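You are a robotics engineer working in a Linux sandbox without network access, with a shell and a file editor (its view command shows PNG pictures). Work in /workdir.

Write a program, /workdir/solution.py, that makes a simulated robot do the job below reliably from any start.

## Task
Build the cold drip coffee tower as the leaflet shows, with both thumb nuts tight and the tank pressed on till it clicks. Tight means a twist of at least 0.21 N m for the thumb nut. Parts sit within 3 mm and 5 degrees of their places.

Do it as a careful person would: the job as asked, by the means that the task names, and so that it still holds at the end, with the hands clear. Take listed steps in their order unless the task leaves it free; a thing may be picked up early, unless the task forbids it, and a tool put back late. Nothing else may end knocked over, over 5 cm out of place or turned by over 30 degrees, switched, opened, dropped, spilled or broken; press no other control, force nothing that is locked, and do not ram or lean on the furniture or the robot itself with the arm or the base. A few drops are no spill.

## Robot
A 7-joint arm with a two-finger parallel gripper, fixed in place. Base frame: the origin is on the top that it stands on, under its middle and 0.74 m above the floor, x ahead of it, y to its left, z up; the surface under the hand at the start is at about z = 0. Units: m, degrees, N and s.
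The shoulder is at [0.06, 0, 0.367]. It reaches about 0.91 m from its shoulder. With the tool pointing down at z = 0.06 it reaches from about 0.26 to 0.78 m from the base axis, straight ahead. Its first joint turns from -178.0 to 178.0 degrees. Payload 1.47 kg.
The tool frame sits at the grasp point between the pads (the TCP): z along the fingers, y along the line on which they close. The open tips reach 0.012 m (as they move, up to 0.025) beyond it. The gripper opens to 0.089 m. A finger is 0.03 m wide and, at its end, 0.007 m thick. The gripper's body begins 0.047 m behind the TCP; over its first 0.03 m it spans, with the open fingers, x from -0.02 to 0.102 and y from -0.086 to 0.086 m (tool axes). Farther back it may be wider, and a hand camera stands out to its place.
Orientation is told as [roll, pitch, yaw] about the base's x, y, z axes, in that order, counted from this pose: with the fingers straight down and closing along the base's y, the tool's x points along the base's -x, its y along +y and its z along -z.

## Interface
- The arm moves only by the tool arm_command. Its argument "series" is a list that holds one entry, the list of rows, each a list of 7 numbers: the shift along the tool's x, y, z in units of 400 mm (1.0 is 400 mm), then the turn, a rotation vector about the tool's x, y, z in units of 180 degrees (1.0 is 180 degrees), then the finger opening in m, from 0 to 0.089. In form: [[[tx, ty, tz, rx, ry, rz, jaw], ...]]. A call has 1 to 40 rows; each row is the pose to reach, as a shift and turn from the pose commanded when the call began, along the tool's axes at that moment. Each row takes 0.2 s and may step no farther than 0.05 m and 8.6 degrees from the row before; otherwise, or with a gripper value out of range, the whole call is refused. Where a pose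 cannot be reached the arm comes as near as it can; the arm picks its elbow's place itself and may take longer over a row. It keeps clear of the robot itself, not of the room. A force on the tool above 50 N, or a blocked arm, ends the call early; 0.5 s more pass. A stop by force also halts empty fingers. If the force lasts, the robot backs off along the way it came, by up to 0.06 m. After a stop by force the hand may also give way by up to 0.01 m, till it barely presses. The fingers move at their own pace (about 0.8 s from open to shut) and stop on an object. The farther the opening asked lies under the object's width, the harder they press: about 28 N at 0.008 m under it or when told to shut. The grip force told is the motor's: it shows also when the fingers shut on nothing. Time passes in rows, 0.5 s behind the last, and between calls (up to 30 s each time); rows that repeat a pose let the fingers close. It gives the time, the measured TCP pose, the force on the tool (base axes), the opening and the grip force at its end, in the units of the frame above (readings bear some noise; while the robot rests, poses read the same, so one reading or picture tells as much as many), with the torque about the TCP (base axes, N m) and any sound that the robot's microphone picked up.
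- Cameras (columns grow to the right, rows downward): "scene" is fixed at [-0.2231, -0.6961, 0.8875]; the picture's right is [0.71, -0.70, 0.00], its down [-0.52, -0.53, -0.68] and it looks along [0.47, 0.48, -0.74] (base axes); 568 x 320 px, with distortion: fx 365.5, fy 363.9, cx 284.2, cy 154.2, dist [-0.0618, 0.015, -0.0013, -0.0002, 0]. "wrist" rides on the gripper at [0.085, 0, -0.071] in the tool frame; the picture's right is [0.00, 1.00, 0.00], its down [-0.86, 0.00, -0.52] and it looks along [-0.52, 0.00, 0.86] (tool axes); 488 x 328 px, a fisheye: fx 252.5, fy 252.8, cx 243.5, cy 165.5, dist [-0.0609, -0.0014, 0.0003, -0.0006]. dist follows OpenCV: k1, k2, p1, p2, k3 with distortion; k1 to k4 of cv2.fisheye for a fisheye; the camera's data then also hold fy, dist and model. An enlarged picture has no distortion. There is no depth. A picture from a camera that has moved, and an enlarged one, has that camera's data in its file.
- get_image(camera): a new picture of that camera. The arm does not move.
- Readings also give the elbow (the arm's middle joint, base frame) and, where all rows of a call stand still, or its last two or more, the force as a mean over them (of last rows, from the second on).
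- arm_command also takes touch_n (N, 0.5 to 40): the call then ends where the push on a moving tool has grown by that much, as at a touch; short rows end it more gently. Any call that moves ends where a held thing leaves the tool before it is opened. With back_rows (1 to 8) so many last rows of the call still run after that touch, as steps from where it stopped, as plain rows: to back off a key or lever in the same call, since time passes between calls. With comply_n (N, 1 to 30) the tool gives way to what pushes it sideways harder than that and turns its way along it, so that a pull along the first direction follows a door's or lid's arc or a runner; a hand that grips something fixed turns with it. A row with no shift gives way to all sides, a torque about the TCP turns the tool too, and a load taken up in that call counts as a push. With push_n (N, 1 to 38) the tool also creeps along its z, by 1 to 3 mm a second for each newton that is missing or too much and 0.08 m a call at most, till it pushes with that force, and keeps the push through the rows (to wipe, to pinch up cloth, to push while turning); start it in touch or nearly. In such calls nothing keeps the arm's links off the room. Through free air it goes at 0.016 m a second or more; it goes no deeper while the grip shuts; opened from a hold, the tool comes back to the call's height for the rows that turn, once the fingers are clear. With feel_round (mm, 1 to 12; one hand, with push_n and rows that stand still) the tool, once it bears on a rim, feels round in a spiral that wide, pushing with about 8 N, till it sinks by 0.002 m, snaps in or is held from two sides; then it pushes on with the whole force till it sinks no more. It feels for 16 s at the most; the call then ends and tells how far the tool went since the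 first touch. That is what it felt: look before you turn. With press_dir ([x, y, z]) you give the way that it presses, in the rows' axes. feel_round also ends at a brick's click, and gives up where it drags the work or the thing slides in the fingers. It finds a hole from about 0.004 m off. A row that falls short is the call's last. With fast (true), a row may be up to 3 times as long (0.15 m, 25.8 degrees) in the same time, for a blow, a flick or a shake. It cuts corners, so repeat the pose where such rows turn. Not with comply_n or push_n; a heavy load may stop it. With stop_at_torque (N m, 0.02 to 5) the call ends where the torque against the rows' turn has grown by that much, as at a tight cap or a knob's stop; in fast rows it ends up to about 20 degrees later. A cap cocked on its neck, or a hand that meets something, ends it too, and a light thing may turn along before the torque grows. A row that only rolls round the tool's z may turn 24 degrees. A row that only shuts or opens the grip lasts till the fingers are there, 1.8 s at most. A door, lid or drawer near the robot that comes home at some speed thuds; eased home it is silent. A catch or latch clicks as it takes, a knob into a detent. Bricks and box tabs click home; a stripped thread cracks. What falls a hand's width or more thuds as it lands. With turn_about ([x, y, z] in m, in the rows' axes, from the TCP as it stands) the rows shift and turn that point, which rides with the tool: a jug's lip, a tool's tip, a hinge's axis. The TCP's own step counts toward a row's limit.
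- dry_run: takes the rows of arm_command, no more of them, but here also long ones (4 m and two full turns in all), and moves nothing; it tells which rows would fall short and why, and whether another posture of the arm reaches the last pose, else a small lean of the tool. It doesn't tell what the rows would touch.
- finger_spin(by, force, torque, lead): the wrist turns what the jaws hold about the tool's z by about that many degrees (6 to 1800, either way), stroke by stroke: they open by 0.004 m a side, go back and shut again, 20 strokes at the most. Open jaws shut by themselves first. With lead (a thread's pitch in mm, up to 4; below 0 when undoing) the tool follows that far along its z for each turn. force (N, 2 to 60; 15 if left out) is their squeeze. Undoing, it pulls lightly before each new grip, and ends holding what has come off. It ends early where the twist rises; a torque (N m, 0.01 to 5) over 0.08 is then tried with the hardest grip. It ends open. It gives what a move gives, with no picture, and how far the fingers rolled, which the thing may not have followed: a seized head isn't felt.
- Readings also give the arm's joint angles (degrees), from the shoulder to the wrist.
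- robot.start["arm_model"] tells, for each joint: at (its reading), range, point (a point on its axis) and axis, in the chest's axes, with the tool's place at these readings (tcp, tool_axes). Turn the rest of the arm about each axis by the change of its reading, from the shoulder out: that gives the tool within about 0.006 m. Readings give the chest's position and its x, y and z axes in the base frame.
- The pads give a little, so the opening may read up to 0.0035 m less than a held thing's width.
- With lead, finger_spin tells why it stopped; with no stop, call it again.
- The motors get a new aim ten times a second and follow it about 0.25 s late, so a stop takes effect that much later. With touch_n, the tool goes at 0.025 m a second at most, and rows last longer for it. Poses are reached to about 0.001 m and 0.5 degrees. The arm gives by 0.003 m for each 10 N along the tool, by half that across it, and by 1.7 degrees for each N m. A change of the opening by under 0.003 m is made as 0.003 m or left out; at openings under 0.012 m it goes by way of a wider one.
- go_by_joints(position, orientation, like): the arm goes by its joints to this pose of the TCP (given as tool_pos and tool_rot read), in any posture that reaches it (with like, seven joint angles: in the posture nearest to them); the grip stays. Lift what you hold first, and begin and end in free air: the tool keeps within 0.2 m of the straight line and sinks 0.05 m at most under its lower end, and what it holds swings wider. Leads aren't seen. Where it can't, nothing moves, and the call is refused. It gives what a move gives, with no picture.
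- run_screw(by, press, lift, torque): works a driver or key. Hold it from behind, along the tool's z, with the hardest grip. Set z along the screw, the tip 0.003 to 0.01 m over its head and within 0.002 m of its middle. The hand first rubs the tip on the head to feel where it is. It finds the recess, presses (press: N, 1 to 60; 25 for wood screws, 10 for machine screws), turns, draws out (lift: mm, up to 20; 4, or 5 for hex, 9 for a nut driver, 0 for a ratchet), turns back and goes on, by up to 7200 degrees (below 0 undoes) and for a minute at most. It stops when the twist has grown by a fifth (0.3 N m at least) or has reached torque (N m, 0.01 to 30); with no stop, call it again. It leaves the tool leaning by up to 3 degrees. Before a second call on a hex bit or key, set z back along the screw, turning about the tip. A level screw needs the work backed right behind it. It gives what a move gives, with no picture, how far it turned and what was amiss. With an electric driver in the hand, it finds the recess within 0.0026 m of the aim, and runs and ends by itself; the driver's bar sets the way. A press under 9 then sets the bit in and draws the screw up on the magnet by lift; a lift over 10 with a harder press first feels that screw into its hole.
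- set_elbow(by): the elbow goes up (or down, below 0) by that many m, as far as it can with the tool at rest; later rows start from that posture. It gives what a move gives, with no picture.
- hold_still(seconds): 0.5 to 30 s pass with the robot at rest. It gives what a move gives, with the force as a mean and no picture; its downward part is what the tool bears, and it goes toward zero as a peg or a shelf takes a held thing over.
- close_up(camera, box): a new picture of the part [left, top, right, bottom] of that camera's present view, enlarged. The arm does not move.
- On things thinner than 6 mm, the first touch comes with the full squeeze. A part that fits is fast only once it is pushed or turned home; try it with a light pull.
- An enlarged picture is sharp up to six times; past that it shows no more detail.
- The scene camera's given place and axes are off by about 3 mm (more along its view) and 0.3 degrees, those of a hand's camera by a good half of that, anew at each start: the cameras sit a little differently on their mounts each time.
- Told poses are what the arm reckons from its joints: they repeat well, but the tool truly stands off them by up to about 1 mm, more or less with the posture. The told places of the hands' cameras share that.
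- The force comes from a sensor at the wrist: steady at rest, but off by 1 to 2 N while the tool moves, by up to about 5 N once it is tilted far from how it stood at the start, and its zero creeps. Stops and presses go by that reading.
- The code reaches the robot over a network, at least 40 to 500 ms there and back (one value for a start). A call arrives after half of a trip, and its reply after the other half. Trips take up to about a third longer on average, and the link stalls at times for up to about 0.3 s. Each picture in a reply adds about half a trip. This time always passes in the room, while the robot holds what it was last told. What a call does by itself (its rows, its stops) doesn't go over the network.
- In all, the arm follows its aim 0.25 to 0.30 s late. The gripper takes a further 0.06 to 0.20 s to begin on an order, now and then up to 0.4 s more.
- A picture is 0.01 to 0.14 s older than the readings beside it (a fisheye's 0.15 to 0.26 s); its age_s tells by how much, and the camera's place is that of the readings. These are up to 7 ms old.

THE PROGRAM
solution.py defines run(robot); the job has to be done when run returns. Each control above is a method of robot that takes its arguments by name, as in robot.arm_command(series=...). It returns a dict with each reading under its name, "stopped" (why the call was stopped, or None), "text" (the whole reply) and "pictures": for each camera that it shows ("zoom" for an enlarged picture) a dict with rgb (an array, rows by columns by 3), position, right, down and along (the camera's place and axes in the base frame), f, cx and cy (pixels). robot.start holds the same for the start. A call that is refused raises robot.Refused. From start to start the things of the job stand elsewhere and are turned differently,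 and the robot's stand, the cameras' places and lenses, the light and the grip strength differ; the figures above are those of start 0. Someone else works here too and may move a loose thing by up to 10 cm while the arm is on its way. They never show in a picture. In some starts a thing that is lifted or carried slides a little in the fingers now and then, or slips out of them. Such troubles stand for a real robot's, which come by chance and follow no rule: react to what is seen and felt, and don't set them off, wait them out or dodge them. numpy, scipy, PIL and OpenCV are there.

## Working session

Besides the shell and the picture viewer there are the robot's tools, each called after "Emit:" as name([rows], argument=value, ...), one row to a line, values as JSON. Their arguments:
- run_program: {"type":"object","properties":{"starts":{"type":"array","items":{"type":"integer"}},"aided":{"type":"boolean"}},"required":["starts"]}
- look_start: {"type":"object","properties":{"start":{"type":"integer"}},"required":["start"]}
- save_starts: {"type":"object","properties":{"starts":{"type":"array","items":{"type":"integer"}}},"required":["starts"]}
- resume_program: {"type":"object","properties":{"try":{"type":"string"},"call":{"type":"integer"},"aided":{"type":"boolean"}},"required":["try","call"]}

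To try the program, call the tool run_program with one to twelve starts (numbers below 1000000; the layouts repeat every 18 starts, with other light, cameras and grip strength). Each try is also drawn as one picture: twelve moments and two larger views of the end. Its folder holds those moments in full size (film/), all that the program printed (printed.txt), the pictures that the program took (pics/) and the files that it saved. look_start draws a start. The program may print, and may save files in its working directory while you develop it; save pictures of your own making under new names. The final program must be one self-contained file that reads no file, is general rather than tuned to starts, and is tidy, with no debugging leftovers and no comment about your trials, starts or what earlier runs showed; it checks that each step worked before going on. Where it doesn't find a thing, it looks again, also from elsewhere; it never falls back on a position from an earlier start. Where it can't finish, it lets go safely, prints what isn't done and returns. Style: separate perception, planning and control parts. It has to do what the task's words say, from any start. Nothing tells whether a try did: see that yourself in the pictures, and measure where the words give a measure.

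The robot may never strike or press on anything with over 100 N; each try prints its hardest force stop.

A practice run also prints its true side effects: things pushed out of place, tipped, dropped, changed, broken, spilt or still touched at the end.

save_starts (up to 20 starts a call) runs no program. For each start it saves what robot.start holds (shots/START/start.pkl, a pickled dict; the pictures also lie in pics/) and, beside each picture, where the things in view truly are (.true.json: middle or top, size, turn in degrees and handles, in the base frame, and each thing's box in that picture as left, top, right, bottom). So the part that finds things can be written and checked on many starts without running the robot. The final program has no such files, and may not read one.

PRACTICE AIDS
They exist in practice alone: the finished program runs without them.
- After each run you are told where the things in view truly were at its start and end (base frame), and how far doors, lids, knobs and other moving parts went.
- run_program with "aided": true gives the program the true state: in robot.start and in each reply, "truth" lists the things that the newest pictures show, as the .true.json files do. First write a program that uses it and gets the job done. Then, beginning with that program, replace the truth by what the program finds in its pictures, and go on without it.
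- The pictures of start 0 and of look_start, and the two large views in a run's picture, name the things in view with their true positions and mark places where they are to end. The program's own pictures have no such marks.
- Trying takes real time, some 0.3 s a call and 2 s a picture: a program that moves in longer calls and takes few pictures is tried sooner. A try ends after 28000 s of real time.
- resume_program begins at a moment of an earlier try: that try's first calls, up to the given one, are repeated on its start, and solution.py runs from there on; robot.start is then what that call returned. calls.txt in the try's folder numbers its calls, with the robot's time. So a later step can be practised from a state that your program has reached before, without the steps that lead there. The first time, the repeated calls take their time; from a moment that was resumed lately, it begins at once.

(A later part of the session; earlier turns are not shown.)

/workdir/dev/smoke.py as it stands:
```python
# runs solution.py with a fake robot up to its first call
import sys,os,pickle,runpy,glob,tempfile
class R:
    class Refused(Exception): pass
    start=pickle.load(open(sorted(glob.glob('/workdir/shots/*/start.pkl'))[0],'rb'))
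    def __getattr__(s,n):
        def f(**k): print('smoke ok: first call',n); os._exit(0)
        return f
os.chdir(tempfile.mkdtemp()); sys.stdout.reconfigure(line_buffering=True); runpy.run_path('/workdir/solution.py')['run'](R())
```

View /workdir/dev/v.png

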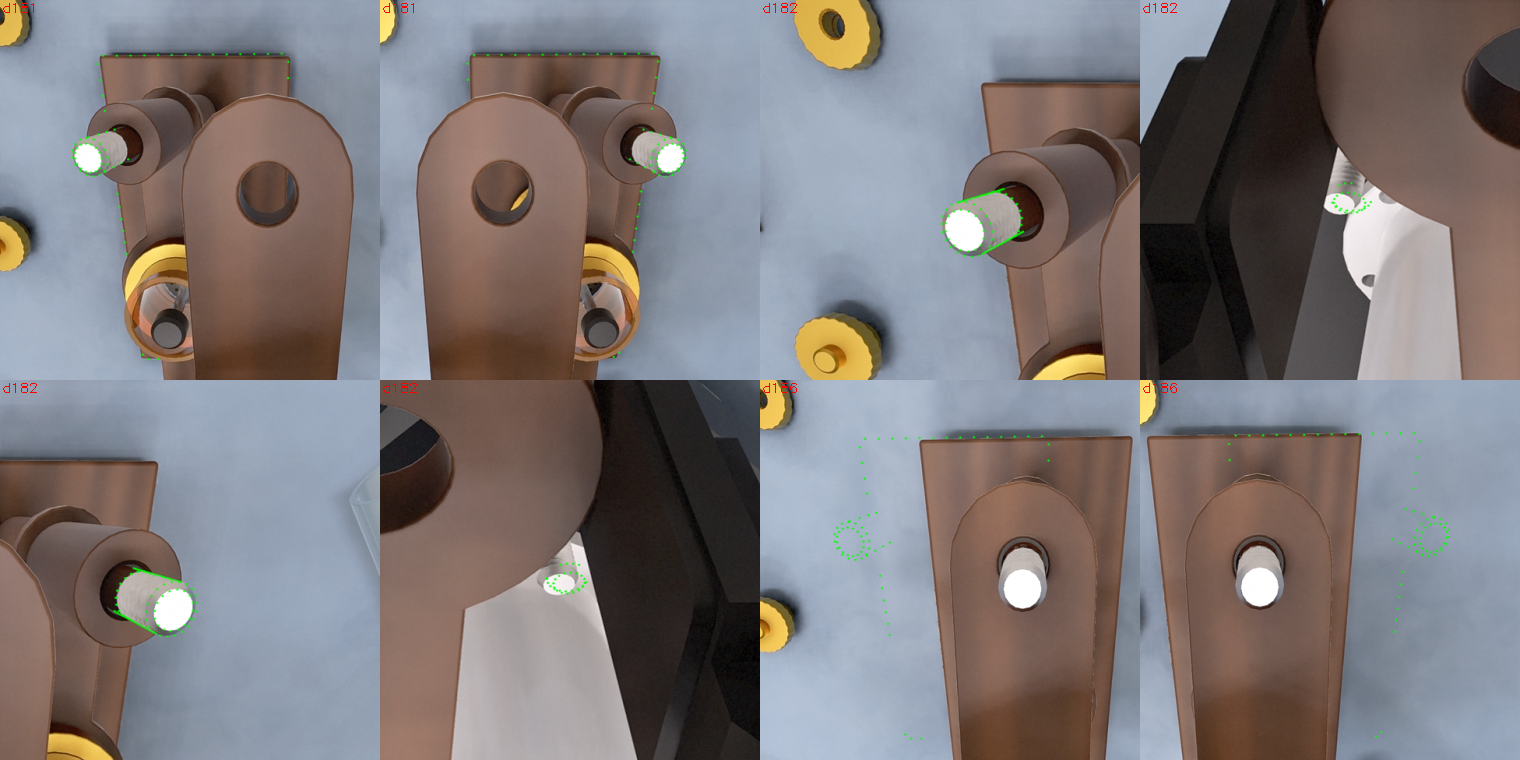

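```bash
cd /workdir; export OMP_NUM_THREADS=1 OPENBLAS_NUM_THREADS=1; sed -n '/^def shelf/,/^SHORT\|^CARAFE/p' src/20_parts.py | head -70; grep -n "^ROD\|^RODS\|^BASE" -A1 src/20_parts.py; for r in 145 148 152; do awk '/=== STEP 3/{f=1} f&&/# insert/{print p; exit} f&&!/^#/&&/arm_command/{p=$0} /# in hand/&&f{h=$0} END{print h}' runs/027_start$r/log.txt | cut -c1-200; done
```

```text
def shelf(name, bore, fitting, fetching=()):
    thick = (0, 0.01)
    solids = [box((-ROD_X, ROD_X), (-0.014, 0.014), thick, "walnut"), cylinder(0.029, thick, material="walnut")]
    return Kind(name, solids + [cylinder(0.014, thick, x, material="walnut") for x in (-ROD_X, ROD_X)],
                rims(bore, *thick) + rims(0.0046, *thick, x=-ROD_X) + rims(0.0046, *thick, x=ROD_X), fitting,
                fetching=fetching, round=False, reversible=True)


def sleeve(name, length, fitting):
    return Kind(name, stack((0.0104, length, "walnut")), rims(0.005, 0, length), fitting,
                [(0.021, length - 0.024), (0.021, length - 0.01)], reversible=True, rolls=True)


LEAFLET_FOOT = Kind("leaflet", [box((-0.21, 0.21), (-0.0965, 0.0965), (0, 0.002), "anything")], round=False)
LEAFLET = Kind("leaflet", [Solid(pose((0, -0.0215, 0.133), turn(X, -30)), (0.21, 0.001, 0.15))], round=False)
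LEAFLET_PROP = [box((-0.21, 0.21), (-0.0965 + 0.577 * top, 0.097), (0, top)) for top in (0.01, 0.05, 0.11, 0.17)]
PEG_BOARD = Kind("peg board", [box((-0.125, 0.125), (-0.055, 0.055), (0, 0.01), "beech")], round=False, deck=0.01)
PEGS = [cylinder(0.004, (0.01, 0.026), x, 0.032) for x in (-0.105, -0.035, 0.035, 0.105)]
RACK = Kind("shelf rest", [box((-0.09, 0.09), (-0.07, 0.07), (0, 0.008), "wood")]
            + [box((x - 0.004, x + 0.004), (-0.06, 0.06), (0.008, 0.02)) for x in (-0.056, 0.056)], round=False, deck=0.02)
BASE = Kind("base", [box((-0.1, 0.1), (-0.056, 0.056), (0.002, PLATE_TOP - 0.0015), "walnut")]
            + [cylinder(0.004, (PLATE_TOP, ROD_TOP - 0.0013), x) for x in (-ROD_X, ROD_X)],
            rims(0.0339, 0.0275) + rims(0.03, 0.0275) + rims(0.003, ROD_TOP, x=-ROD_X) + rims(0.003, ROD_TOP, x=ROD_X),
            round=False, deck=PLATE_TOP)
ROD = Kind("rod", [cylinder(0.004, (0.17, 0.2215)), cylinder(0.004, (0.2215, ROD_TOP - 0.0013), material="white")],
           rims(0.003, ROD_TOP))
RODS = Kind("rods", *([s.moved(pose(X * x)) for x in (-ROD_X, ROD_X) for s in group] for group in (ROD.solids, ROD.marks)),
            round=False)
LONG_SLEEVE = sleeve("long sleeve", 0.105, [mid_hold(0.021, 0.085, -45), mid_hold(0.021, 0.085, -55)])
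SHORT_SLEEVE = sleeve("short sleeve", 0.075, [tip_hold(0.021, 0.052), mid_hold(0.021, 0.06, -45)])
142:BASE = Kind("base", [box((-0.1, 0.1), (-0.056, 0.056), (0.002, PLATE_TOP - 0.0015), "walnut")]
143-            + [cylinder(0.004, (PLATE_TOP, ROD_TOP - 0.0013), x) for x in (-ROD_X, ROD_X)],
--
146:ROD = Kind("rod", [cylinder(0.004, (0.17, 0.2215)), cylinder(0.004, (0.2215, ROD_TOP - 0.0013), material="white")],
147-           rims(0.003, ROD_TOP))
148:RODS = Kind("rods", *([s.moved(pose(X * x)) for x in (-ROD_X, ROD_X) for s in group] for group in (ROD.solids, ROD.marks)),
149-            round=False)
293 [818] arm_command {'series': '9 rows->[-0.0, -0.0, 13.0, 0.0, 0.0, -0.0, 3.5]', 'touch_n': 6} 501.8 [0.2463, -0.2539, 0.1522] [0.0, 0.1, 92.5] [-0.3, 0.1, 0.9] [-0.06, -0.07, 0.0] 0.0147 27.6 [-51
# in hand [0.6, -21.4, 25.2] [0.002, 0.001, -1.0]
302 [816] arm_command {'series': '9 rows->[0.0, 0.0, 13.0, -0.0, 0.0, -0.0, 3.5]', 'touch_n': 6} 460.5 [0.2697, -0.2759, 0.1522] [-0.1, 0.0, -87.3] [0.0, 0.0, 0.1] [-0.03, 0.0, 0.0] 0.0147 26.6 [-46.9
# in hand [0.1, -21.5, 26.0] [-0.0, -0.002, -1.0]
294 [777] arm_command {'series': '9 rows->[0.0, -0.1, 13.0, -0.0, -0.0, 0.0, 3.5]', 'touch_n': 10} 449.6 [0.303, 0.0413, 0.1522] [0.2, 0.3, -83.7] [-1.2, 0.0, 1.1] [0.05, -0.09, -0.02] 0.0149 26.1 [-0
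# in hand [-0.0, -21.4, 25.6] [-0.0, 0.004, -1.0]
```

```bash
cd /workdir; cat dev/build.sh; cat dev/hook.py; sed -n '/^class Step/,/^PARTS/p' src/20_parts.py
```

```text
#!/bin/bash
# build.sh final | build.sh [LAST [RESUME_STATE]]
cd /workdir
if [ "$1" = final ]; then cat src/*.py > solution.py
else (cat src/*.py dev/logrobot.py dev/hook.py; echo "LAST=${1:-99}; RESUME='${2}'; DROPS=${DROPS:-0}") > solution.py; fi
python3 -c "import ast;ast.parse(open('solution.py').read())"; python3 -m pyflakes solution.py 2>/dev/null | head
python3 dev/smoke.py


# ---------------- dev hook (never part of the final program) ----------------
import time as _tm, pickle as _pk, traceback as _tb, os as _os, copy as _cp
np.set_printoptions(precision=4,suppress=True,linewidth=200)
_KINDS={k.name:k for k in PARTS+[BASE,ROD,RODS,PEG_BOARD,RACK,SOMETHING,LEAFLET,LEAFLET_FOOT]}
_R=None; _B=None; _N=[0]
def _t(th): return None if th is None else (th.kind.name,th.at.copy())
def _s(th): return 'None' if th is None else '%s %s t%.1f y%.1f'%(th.kind.name,np.round(th.middle*1000,1).tolist(),th.tilt,bearing(th.at[:3,0] if th.tilt<45 or th.tilt>135 else th.at[:3,2]))
def _v(v):
    d={k:x for k,x in v.__dict__.items() if k not in('levels','materials','hand','rgb','load')}; d['free']=None
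    d['load']=[(s.at,s.half,s.material) for s in v.load]; d['jpg']=cv2.imencode('.png',v.rgb)[1]; return d
def _sol(ss): return [(s.at,tuple(s.half),s.material) for s in ss]
def _dump(tag,obj):
    _N[0]+=1; _pk.dump(obj,open('d%03d_%s.pkl'%(_N[0],tag),'wb')); return 'd%03d'%_N[0]
def _world(w): return dict(table=_sol([w.table]),unknown=w.unknown,fixtures=_sol(w.fixtures),boards=[_t(t) for t in w.boards],base=_t(w.base),loose=[_t(t) for t in w.loose],built=[_t(t) for t in w.built])
def _unworld(d,w=None):
    T=lambda t:None if t is None else Thing(_KINDS[t[0]],t[1])
    w=w or World(None); w.table=Solid(*d['table'][0]); w.unknown=d['unknown']; w.fixtures=[Solid(*s) for s in d['fixtures']]
    w.boards=[T(t) for t in d['boards']]; w.base=T(d['base']); w.loose=[T(t) for t in d['loose']]; w.built=[T(t) for t in d['built']]; return w
def _wrap(cls,name,before=None,after=None):
    fn=getattr(cls,name)
    def g(self,*a,**k):
        if before: before(self,*a,**k)
        t0=_tm.process_time()
        try: r=fn(self,*a,**k)
        except Trouble as e: _R.note('!!',name,type(e).__name__,e); raise
        if after: after(self,r,_tm.process_time()-t0,*a,**k)
        return r
    setattr(cls,name,g)
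def _hs(m): return str(m.thing.kind.fitting.index(m.hold)) if m.hold in m.thing.kind.fitting else 'F%.0f/%.0f'%(m.hold.width*1e3,angle_between(m.pick.poses[-1][:3,2],-Z))
def _truth(th):
    c=[t for t in _R.__dict__.get('truth',[]) if np.linalg.norm(np.array(t['centre'])-th.middle)<0.02]
    return ' TRUE %s'%[(t['name'],t['centre'],t['tilt']) for t in c] if c else ''
def _install():
    global local_fit
    lf=local_fit
    def local_fit(thing,views,slack,screens=(),frame=None):
        vs=[v for v in views if v is not None]; r,w=lf(thing,views,slack,screens,frame)
        f=r or thing; ev=evidence(f,vs,screens)
        import sys; who=sys._getframe(1).f_code.co_name
        if who=='identify': return r,w
        if who=='<genexpr>': who='tipped'
        tag=_dump(who.strip('_'),dict(thing=_t(thing),fit=_t(f),views=[_v(v) for v in vs],slack=slack,frame=frame,screens=_sol(screens),tool=_B.arm.at))
        _R.note(tag,who,'w%.2f'%w if r else 'REJECT','ev%.2f len%.2f'%ev,'d',np.round((f.middle-thing.middle)*1000,1).tolist(),'%.1fdeg'%gap(f.at,thing.at)[1],_s(f),_truth(f))
        return r,w
    def state(b,step):
        _pk.dump(dict(world=_world(b.world),error=b.camera.error,tint=b.camera.tint,start=_START,jaw=b.arm.jaw,call=_R.n),open('state%02d.pkl'%len(b.world.built),'wb'))
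        _R.note('=== STEP',len(b.world.built),step.kind.name,'call',_R.n)
    _wrap(Builder,'do',state)
    _wrap(Finder,'guess',None,lambda f,r,t,kinds,toppled=False:_R.note('guess %.1fs'%t,len(kinds),toppled,'; '.join(_s(x) for x in r),
        _dump('guess',dict(views=[_v(v) for v in f.views],world=_world(_B.world),found=[_t(x) for x in r],kinds=[k.name for k in kinds])) if len(r)<len(kinds) or kinds[0] is not BASE and kinds[0] in PARTS else ''))
    fi=Finder.__init__
    def init(f,world,views,around,radius,ruled_out=()): fi(f,world,views,around,radius,ruled_out); f.args=(_world(world),around,radius)
    Finder.__init__=init
    _wrap(Finder,'identify',None,lambda f,r,t,kinds,g:_R.note(_dump('identify',dict(views=[_v(v) for v in f.views],guess=_t(g),args=f.args,found=[_t(x) for x in r])),'identify %.1fs'%t,np.round(f.args[1]*1000).tolist(),'; '.join(_s(x)+' ev%.2f'%evidence(x,f.views)[0] for x in r)))
    _wrap(Planner,'move',None,lambda p,m,t,*a:_R.note('move %.1fs'%t,_s(m.thing),'hold',_hs(m),'room %.1f'%(m.pick.room*1000),'spot',None if m.spot is None else _s(Thing(m.thing.kind,m.spot))))
    _wrap(Scout,'_calibrate',None,lambda s,r,t:_R.note('calib',s.camera.error[:3,3]*1000,Rotation.from_matrix(s.camera.error[:3,:3]).as_rotvec(degrees=True),_s(s.world.base)))
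    _wrap(Hand,'check',None,lambda h,r,t:_R.note('in hand',np.round(inverse(h.hold.tool)[:3,3]*1000,1).tolist(),np.round(inverse(h.hold.tool)[:3,2],3).tolist()))
    _wrap(Fitter,'_insert',None,lambda b,r,t,step,tool:_R.note('insert',r,np.round((b.arm.at[:3,3]-tool[:3,3])*1000,1).tolist()))
    _wrap(Fitter,'_thread',None,lambda b,r,t,mouth,f,m:_R.note('thread',r,'%.1f'%((b.arm.at[2,3]-mouth)*1000),b.arm.force-f,b.arm.moment-m))
    _wrap(Builder,'_recover',lambda b,step,tr:_R.note('RECOVER',type(tr).__name__,tr))
    _wrap(Arm,'travel')
    _wrap(Hand,'drag',lambda h,m:_R.note('DRAG',m.drag))
    if DROPS:
        import zlib; rng=np.random.default_rng(zlib.crc32(repr(_START['joint angles']).encode()+_START['pictures']['wrist']['rgb'].tobytes()))
        plan={int(k):int(rng.integers(1,7)) for k in rng.choice([0,1,3,4,5,6,7,8,9,10,11,12,13,15],DROPS,replace=False)}; _R.note('DROPS',plan)
        def drop(arm,*a,**k):
            n=len(_B.world.built)
            if n in plan and _B.hand.holds() and _B.hand.kind is STEPS[n].kind and arm.at[2,3]>0.1:
                plan[n]-=1
                if plan[n]<=0:
                    del plan[n]; _R.note('FORCED DROP',_s(_B.hand.part)); j=arm.jaw; arm.set_jaw(j+0.03); arm.rest(); arm.set_jaw(j); raise Trouble('forced drop')
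        _wrap(Arm,'_by_joints',None,drop); _wrap(Arm,'go',None,drop)
_run=run
def run(robot):
    global _R,_B,_START
    _R=_Log(robot); _START=robot.start; _install()
    init=Builder.__init__
    def binit(b,r):
        global _B,_START
        _B=b
        if not RESUME: return init(b,r)
        d=_pk.load(open(RESUME,'rb')); now=r.start; _START=r.start=d['start']; init(b,r); b.arm._read(now if 'tool_pos' in now else robot.hold_still(seconds=0.5))
        _unworld(d['world'],b.world); b.camera.error,b.camera.tint,b.arm.jaw=d['error'],d['tint'],d['jaw']; b.scout.explore=lambda:None
        do=b.do; b.do=lambda step:do(step) if len(b.world.built)<=STEPS.index(step)<=LAST else None
    Builder.__init__=binit
    if not RESUME:
        do=Builder.do; Builder.do=lambda b,step:do(b,step) if STEPS.index(step)<=LAST else None
    try: _run(_R)
    except Exception: _R.note(_tb.format_exc()); print(_tb.format_exc()[-600:])
    _R.note('END'); _pk.dump(dict(world=_world(_B.world),start=_START,error=_B.camera.error,tint=_B.camera.tint,jaw=_B.arm.jaw),open('end.pkl','wb'))
class Step:
    """A step of the leaflet: a part goes onto its mate, at x along and level over the mate's foot.

    It meets the mate depth above its seat. A part that has to be fastened first comes to rest proud of its seat."""
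    kind: Kind
    mate: Kind
    level: float
    depth: float
    x: float = 0.0
    proud: float = 0.0

    def seat(self, mate):
        return pose(apply(mate.at, (self.x, 0, mate.kind.height / 2)) + Z * (self.level - mate.kind.height / 2),
                    turn(Z, bearing(mate.at[:3, 0])))


def on_rods(kind, level, proud=0.0):
    return [Step(kind, BASE, level, ROD_TOP - level, x, proud) for x in (-ROD_X, ROD_X)]


STEPS = [*on_rods(LONG_SLEEVE, PLATE_TOP),
         Step(CARAFE, BASE, PLATE_TOP, 0.006),
         Step(WIDE_SHELF, BASE, 0.127, ROD_TOP - 0.127),
         Step(CUP, WIDE_SHELF, -0.018, 0.028),
         Step(FILTER, CUP, 0.004, 0.062),
         *on_rods(SHORT_SLEEVE, 0.137),
         Step(SMALL_SHELF, BASE, 0.212, ROD_TOP - 0.212),
         *on_rods(COLLAR, 0.222),
         *on_rods(NUT, 0.230, proud=0.007),
         Step(VALVE, SMALL_SHELF, -0.01, 0.02),
         Step(TANK, VALVE, 0.031, 0.009, proud=0.002),
         Step(LID, TANK, 0.074, 0.006)]
PARTS = [step.kind for step in STEPS]
```

```bash
cd /workdir && wc -l src/* && ls runs | tail -30
```

```text
   205 src/00_head.py
   138 src/10_robot.py
   342 src/20_parts.py
   143 src/30_view.py
   207 src/32_fit.py
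   192 src/35_detect.py
    51 src/40_camera.py
   347 src/50_plan.py
   101 src/70_arm.py
   151 src/75_scout.py
   218 src/80_hand.py
   180 src/85_fitter.py
   111 src/90_build.py
  2386 total
023_start121
023_start122
023_start123
023_start124
024_start111
025_start115
026_start132
026_start133
026_start134
026_start135
026_start136
026_start137
026_start138
026_start139
026_start140
026_start141
026_start142
026_start143
027_start144
027_start145
027_start146
027_start147
027_start148
027_start149
027_start151
027_start152
027_start153
027_start155
027_start157
027_start160
```

```bash
cd /workdir && cat src/85_fitter.py
```

```text
# ======================================================================================
# Control: building parts in
# ======================================================================================

# Small steps aside, along the tool's x and y, at which a part that meets a rim is tried.
PROBES = sorted((0.0012 * (a * X + b * heading(60)) for a in range(-2, 3) for b in range(-2, 3) if abs(a + b) < 3),
                key=lambda aside: np.linalg.norm(aside * (1, 1.25, 0) + 0.0001 * X))


class Fitter:
    """Brings the part in the hand onto its seat, fastens it, and looks whether it sits right."""
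    TIGHT, PITCH, STROKE = 0.3, 1.25, 140

    def __init__(self, hand):
        self.hand, self.arm, self.camera, self.planner, self.world = hand, hand.arm, hand.camera, hand.planner, hand.world

    def _side_looks(self, spots):
        """Enlarged pictures of the spots (a point and a margin each) from both sides of the present pose."""
        hover, views = self.arm.aim, []
        aside = unit(hover[:3, 1] * (1, 1, 0)) * 0.04
        for look in [T for T in (shifted(hover, aside), shifted(hover, -aside))
                     if self.planner.can_shift(self.arm.joints, T, self.hand.points)] or [hover]:
            self.arm.go(look)
            views += [self.camera.zoom(point, margin, self.hand.part.solids) for point, margin in spots]
        return views

    def _sight_seat(self, step):
        """The step's seat, as the camera shows it from here. The tower is moved as far as it is seen to have moved."""
        base, mate = self.world.base, self.world.mate(step)
        mouth = apply(step.seat(mate), Z * step.depth)
        if mate is base:
            tips = [(apply(base.at, (x, 0, ROD_TOP - 0.008)), 0.024) for x in (-ROD_X, ROD_X)]
            views = self._side_looks([(base.solids[0].skin(0.05), 0.015)] + tips)
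            plate, _ = local_fit(base, views[::3], SHIFTED, self.world.standing(base))
            self.world.move_tower((plate or base).at)
            del views[::3]
            model, floor, slack = Thing(RODS, base.at), 0.172, OFFSET if plate else SHIFTED
        else:
            views = self._side_looks([(mouth, 0.04)])
            model, floor, slack = mate, mouth[2] - 0.03, SHIFTED
        screens = [box((-2, 2), (-2, 2), (-1, floor))] + [s for t in self.world.built if t is not mate for s in t.solids]
        seen, _ = local_fit(model, views, slack, screens)
        if seen is None:
            raise TowerShifted(f"the {mate.kind.name} is not where it was")
        self.world.move_tower(seen.at @ inverse(model.at) @ base.at)
        seat = step.seat(Thing(mate.kind, seen.at))
        if step.x:
            rod = Thing(ROD, seen.at @ pose(X * step.x))
            seat = shifted(seat, (local_fit(rod, views, SEATED, screens)[0] or rod).middle - rod.middle)
        return seat

    def _thread(self, mouth, force, moment):
        """Lowers a shelf bit by bit over the rods' tips, and tells whether both went through its holes.

        Force and moment are those of the free hand. An end that bears on a tip would tip the shelf till it is wedged."""
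        for level in mouth - np.array([0.006, 0.009, 0.012, 0.015]):
            self.hand.lower(level, slowly=0.005, touch=6)
            if (self.arm.force - force)[2] > 1.4 and abs((self.arm.moment - moment) @ self.hand.part.at[:3, 1]) > 0.09:
                return False
        return True

    def _insert(self, step, tool):
        """Lowers the part till it rests on its seat, where the tool is at the pose tool, and tells whether it got there."""
        rest, mouth, rim = tool[2, 3] + step.proud, tool[2, 3] + step.depth, -np.inf
        deep = mouth > rest + 0.012
        probed = mouth - 0.006 if deep else rest - 0.004
        free = self.arm.force, self.arm.moment

        def entered():
            level = self.arm.at[2, 3]
            return level < (mouth - 0.004 if deep else rest + 0.0022) or level < rim - 0.0038 or not self.hand.holds()

        for count, aside in enumerate(PROBES):
            if count:
                rim = max(rim, self.arm.at[2, 3])
                self.arm.rise(max(rim + 0.003, mouth + 0.003))
                self.arm.go(shifted(tool, turn(Z, bearing(tool[:3, 1]) - 90) @ aside + Z * (self.arm.aim - tool)[2, 3]))
            for touch in (4, 8):
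                if not entered():
                    self.hand.lower(probed, slowly=mouth + 0.006 - probed, touch=touch)
            if entered():
                break
        else:
            return False
        if not step.kind.round and not self._thread(mouth, *free):
            return False
        for touch in (6, 10) if deep else ():
            if self.arm.at[2, 3] > rest + 0.0015 and self.hand.holds():
                self.hand.lower(rest - 0.005, slowly=0.013, touch=touch)
        return not deep or self.arm.at[2, 3] < rest + 0.005

    def _press(self, clicks):
        """Presses the tank on, ever harder, till more than that many clicks have been heard; tells whether they have."""
        for force in (12, 24, 32, 38, 38):
            if self.arm.clicks == clicks and self.hand.holds():
                self.arm.push_down(force)
        return self.arm.clicks > clicks

    def build_in(self, step):
        """Brings the part in the hand to its seat, and lets go of it there."""
        seat = step.seat(self.world.mate(step))
        way = self.hand.way_to(seat, TOWER_TOP)
        clicks = self.arm.clicks
        for _ in range(2):
            self.arm.travel(way.joints, self.hand.points)
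            sighted = self._sight_seat(step)
            self.hand.check()
            if self.hand.sits_badly():
                raise Trouble(f"the {step.kind.name} has slid in the fingers")
            tool = sighted @ inverse(seat) @ way.at @ self.hand.hold.tool
            self.arm.go(shifted(tool, Z * (way.poses[0] - way.poses[-1])[2, 3]))
            self.hand.free_level = self.arm.aim[2, 3]
            if self._insert(step, tool) and (step.kind is not TANK or self._press(clicks)):
                break
            self.hand.withdraw()
        else:
            raise Trouble(f"the {step.kind.name} does not go onto its seat")
        hover = self.hand.free_level
        self.hand.let_go(way.jaw)
        self.hand.free_level = max(hover, self.hand.free_level)
        return sighted

    def _nut_grip(self, nut, rise=0.0):
        """The tool's pose at the start of a stroke."""
        axes = tool_axes(bearing(nut.middle - SHOULDER) + 180 + self.STROKE / 2)
        return pose(nut.at[:3, 3] + Z * (NUT.fitting[0].tool[2, 3] + rise), axes)

    def reach_nut(self, nut):
        """Brings the open fingers from elsewhere round a nut that sits on its rod."""
        jaw = NUT.fitting[0].width + 0.018
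        joints = self.planner.posture(self._nut_grip(nut, 0.08), hand_points(jaw)[::3])
        if joints is None:
            raise Trouble("the hand cannot get at the thumb nut")
        self.arm.set_jaw(jaw)
        self.arm.travel(joints, hand_points(jaw)[::3])
        self.hand.free_level = self.arm.aim[2, 3]
        self.hand.lower(self._nut_grip(nut)[2, 3], slowly=0.02)

    def tighten(self, seat, level):
        """Turns the nut that sits level over seat till it is tight. Each stroke is set on it by sight."""
        nut = Thing(NUT, shifted(seat, Z * level))
        for _ in range(30):
            views = [self.hand.look(nut)]
            self.arm.go(self._nut_grip(nut))
            views.append(self.hand.look(nut))
            seen, _ = local_fit(nut, views, SEATED)
            seen = seen or local_fit(nut, views, LOOSENED)[0]
            if seen is None:
                raise Astray("the thumb nut is not on its rod", nut.middle)
            if gap(self._nut_grip(seen), self.arm.aim)[0] > 0.0006:
                self.arm.go(self._nut_grip(seen))
            if self.arm.spin(self.STROKE, self.TIGHT, self.PITCH) and seen.at[2, 3] < seat[2, 3] + 0.0025:
                return shifted(seat, (seen.at - seat)[:3, 3] * (1, 1, 0))
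            nut = Thing(NUT, shifted(seen.at, -Z * 0.001 * self.PITCH * self.STROKE / 360))
        raise Trouble("the thumb nut does not get tight")

    def sits_right(self, step, seat, views):
        """Whether the views show the part on its seat; if so it is entered as built."""
        part = Thing(step.kind, seat)
        may_tip = step.kind.round and not step.x
        seen, worth = local_fit(part, views, LEANING if may_tip else SEATED, self.world.standing())
        tipped, gain = local_fit(part, views, TIPPED, self.world.standing()) if may_tip else (None, 0.0)
        seen = tipped if gain > worth + 0.08 else seen
        if seen is None:
            return False
        off = seen.middle - part.middle
        if np.hypot(*off[:2]) > (0.0045 if step.x else 0.003) or abs(off[2]) > 0.0025 or seen.tilt > 3.5:
            return False
        self.world.built.append(Thing(step.kind, shifted(seat, off * (1, 1, 0))))
        return True

    def leave(self, step, seat):
        """Takes the open hand up and away, and tells whether the part is seen on its seat on the way."""
        part = Thing(step.kind, seat)
        self.arm.rise(self.arm.aim[2, 3] + 0.02)
        views = [self.hand.look(part)]
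        self.hand.withdraw()
        return self.sits_right(step, seat, views + [self.hand.look(part)])
```

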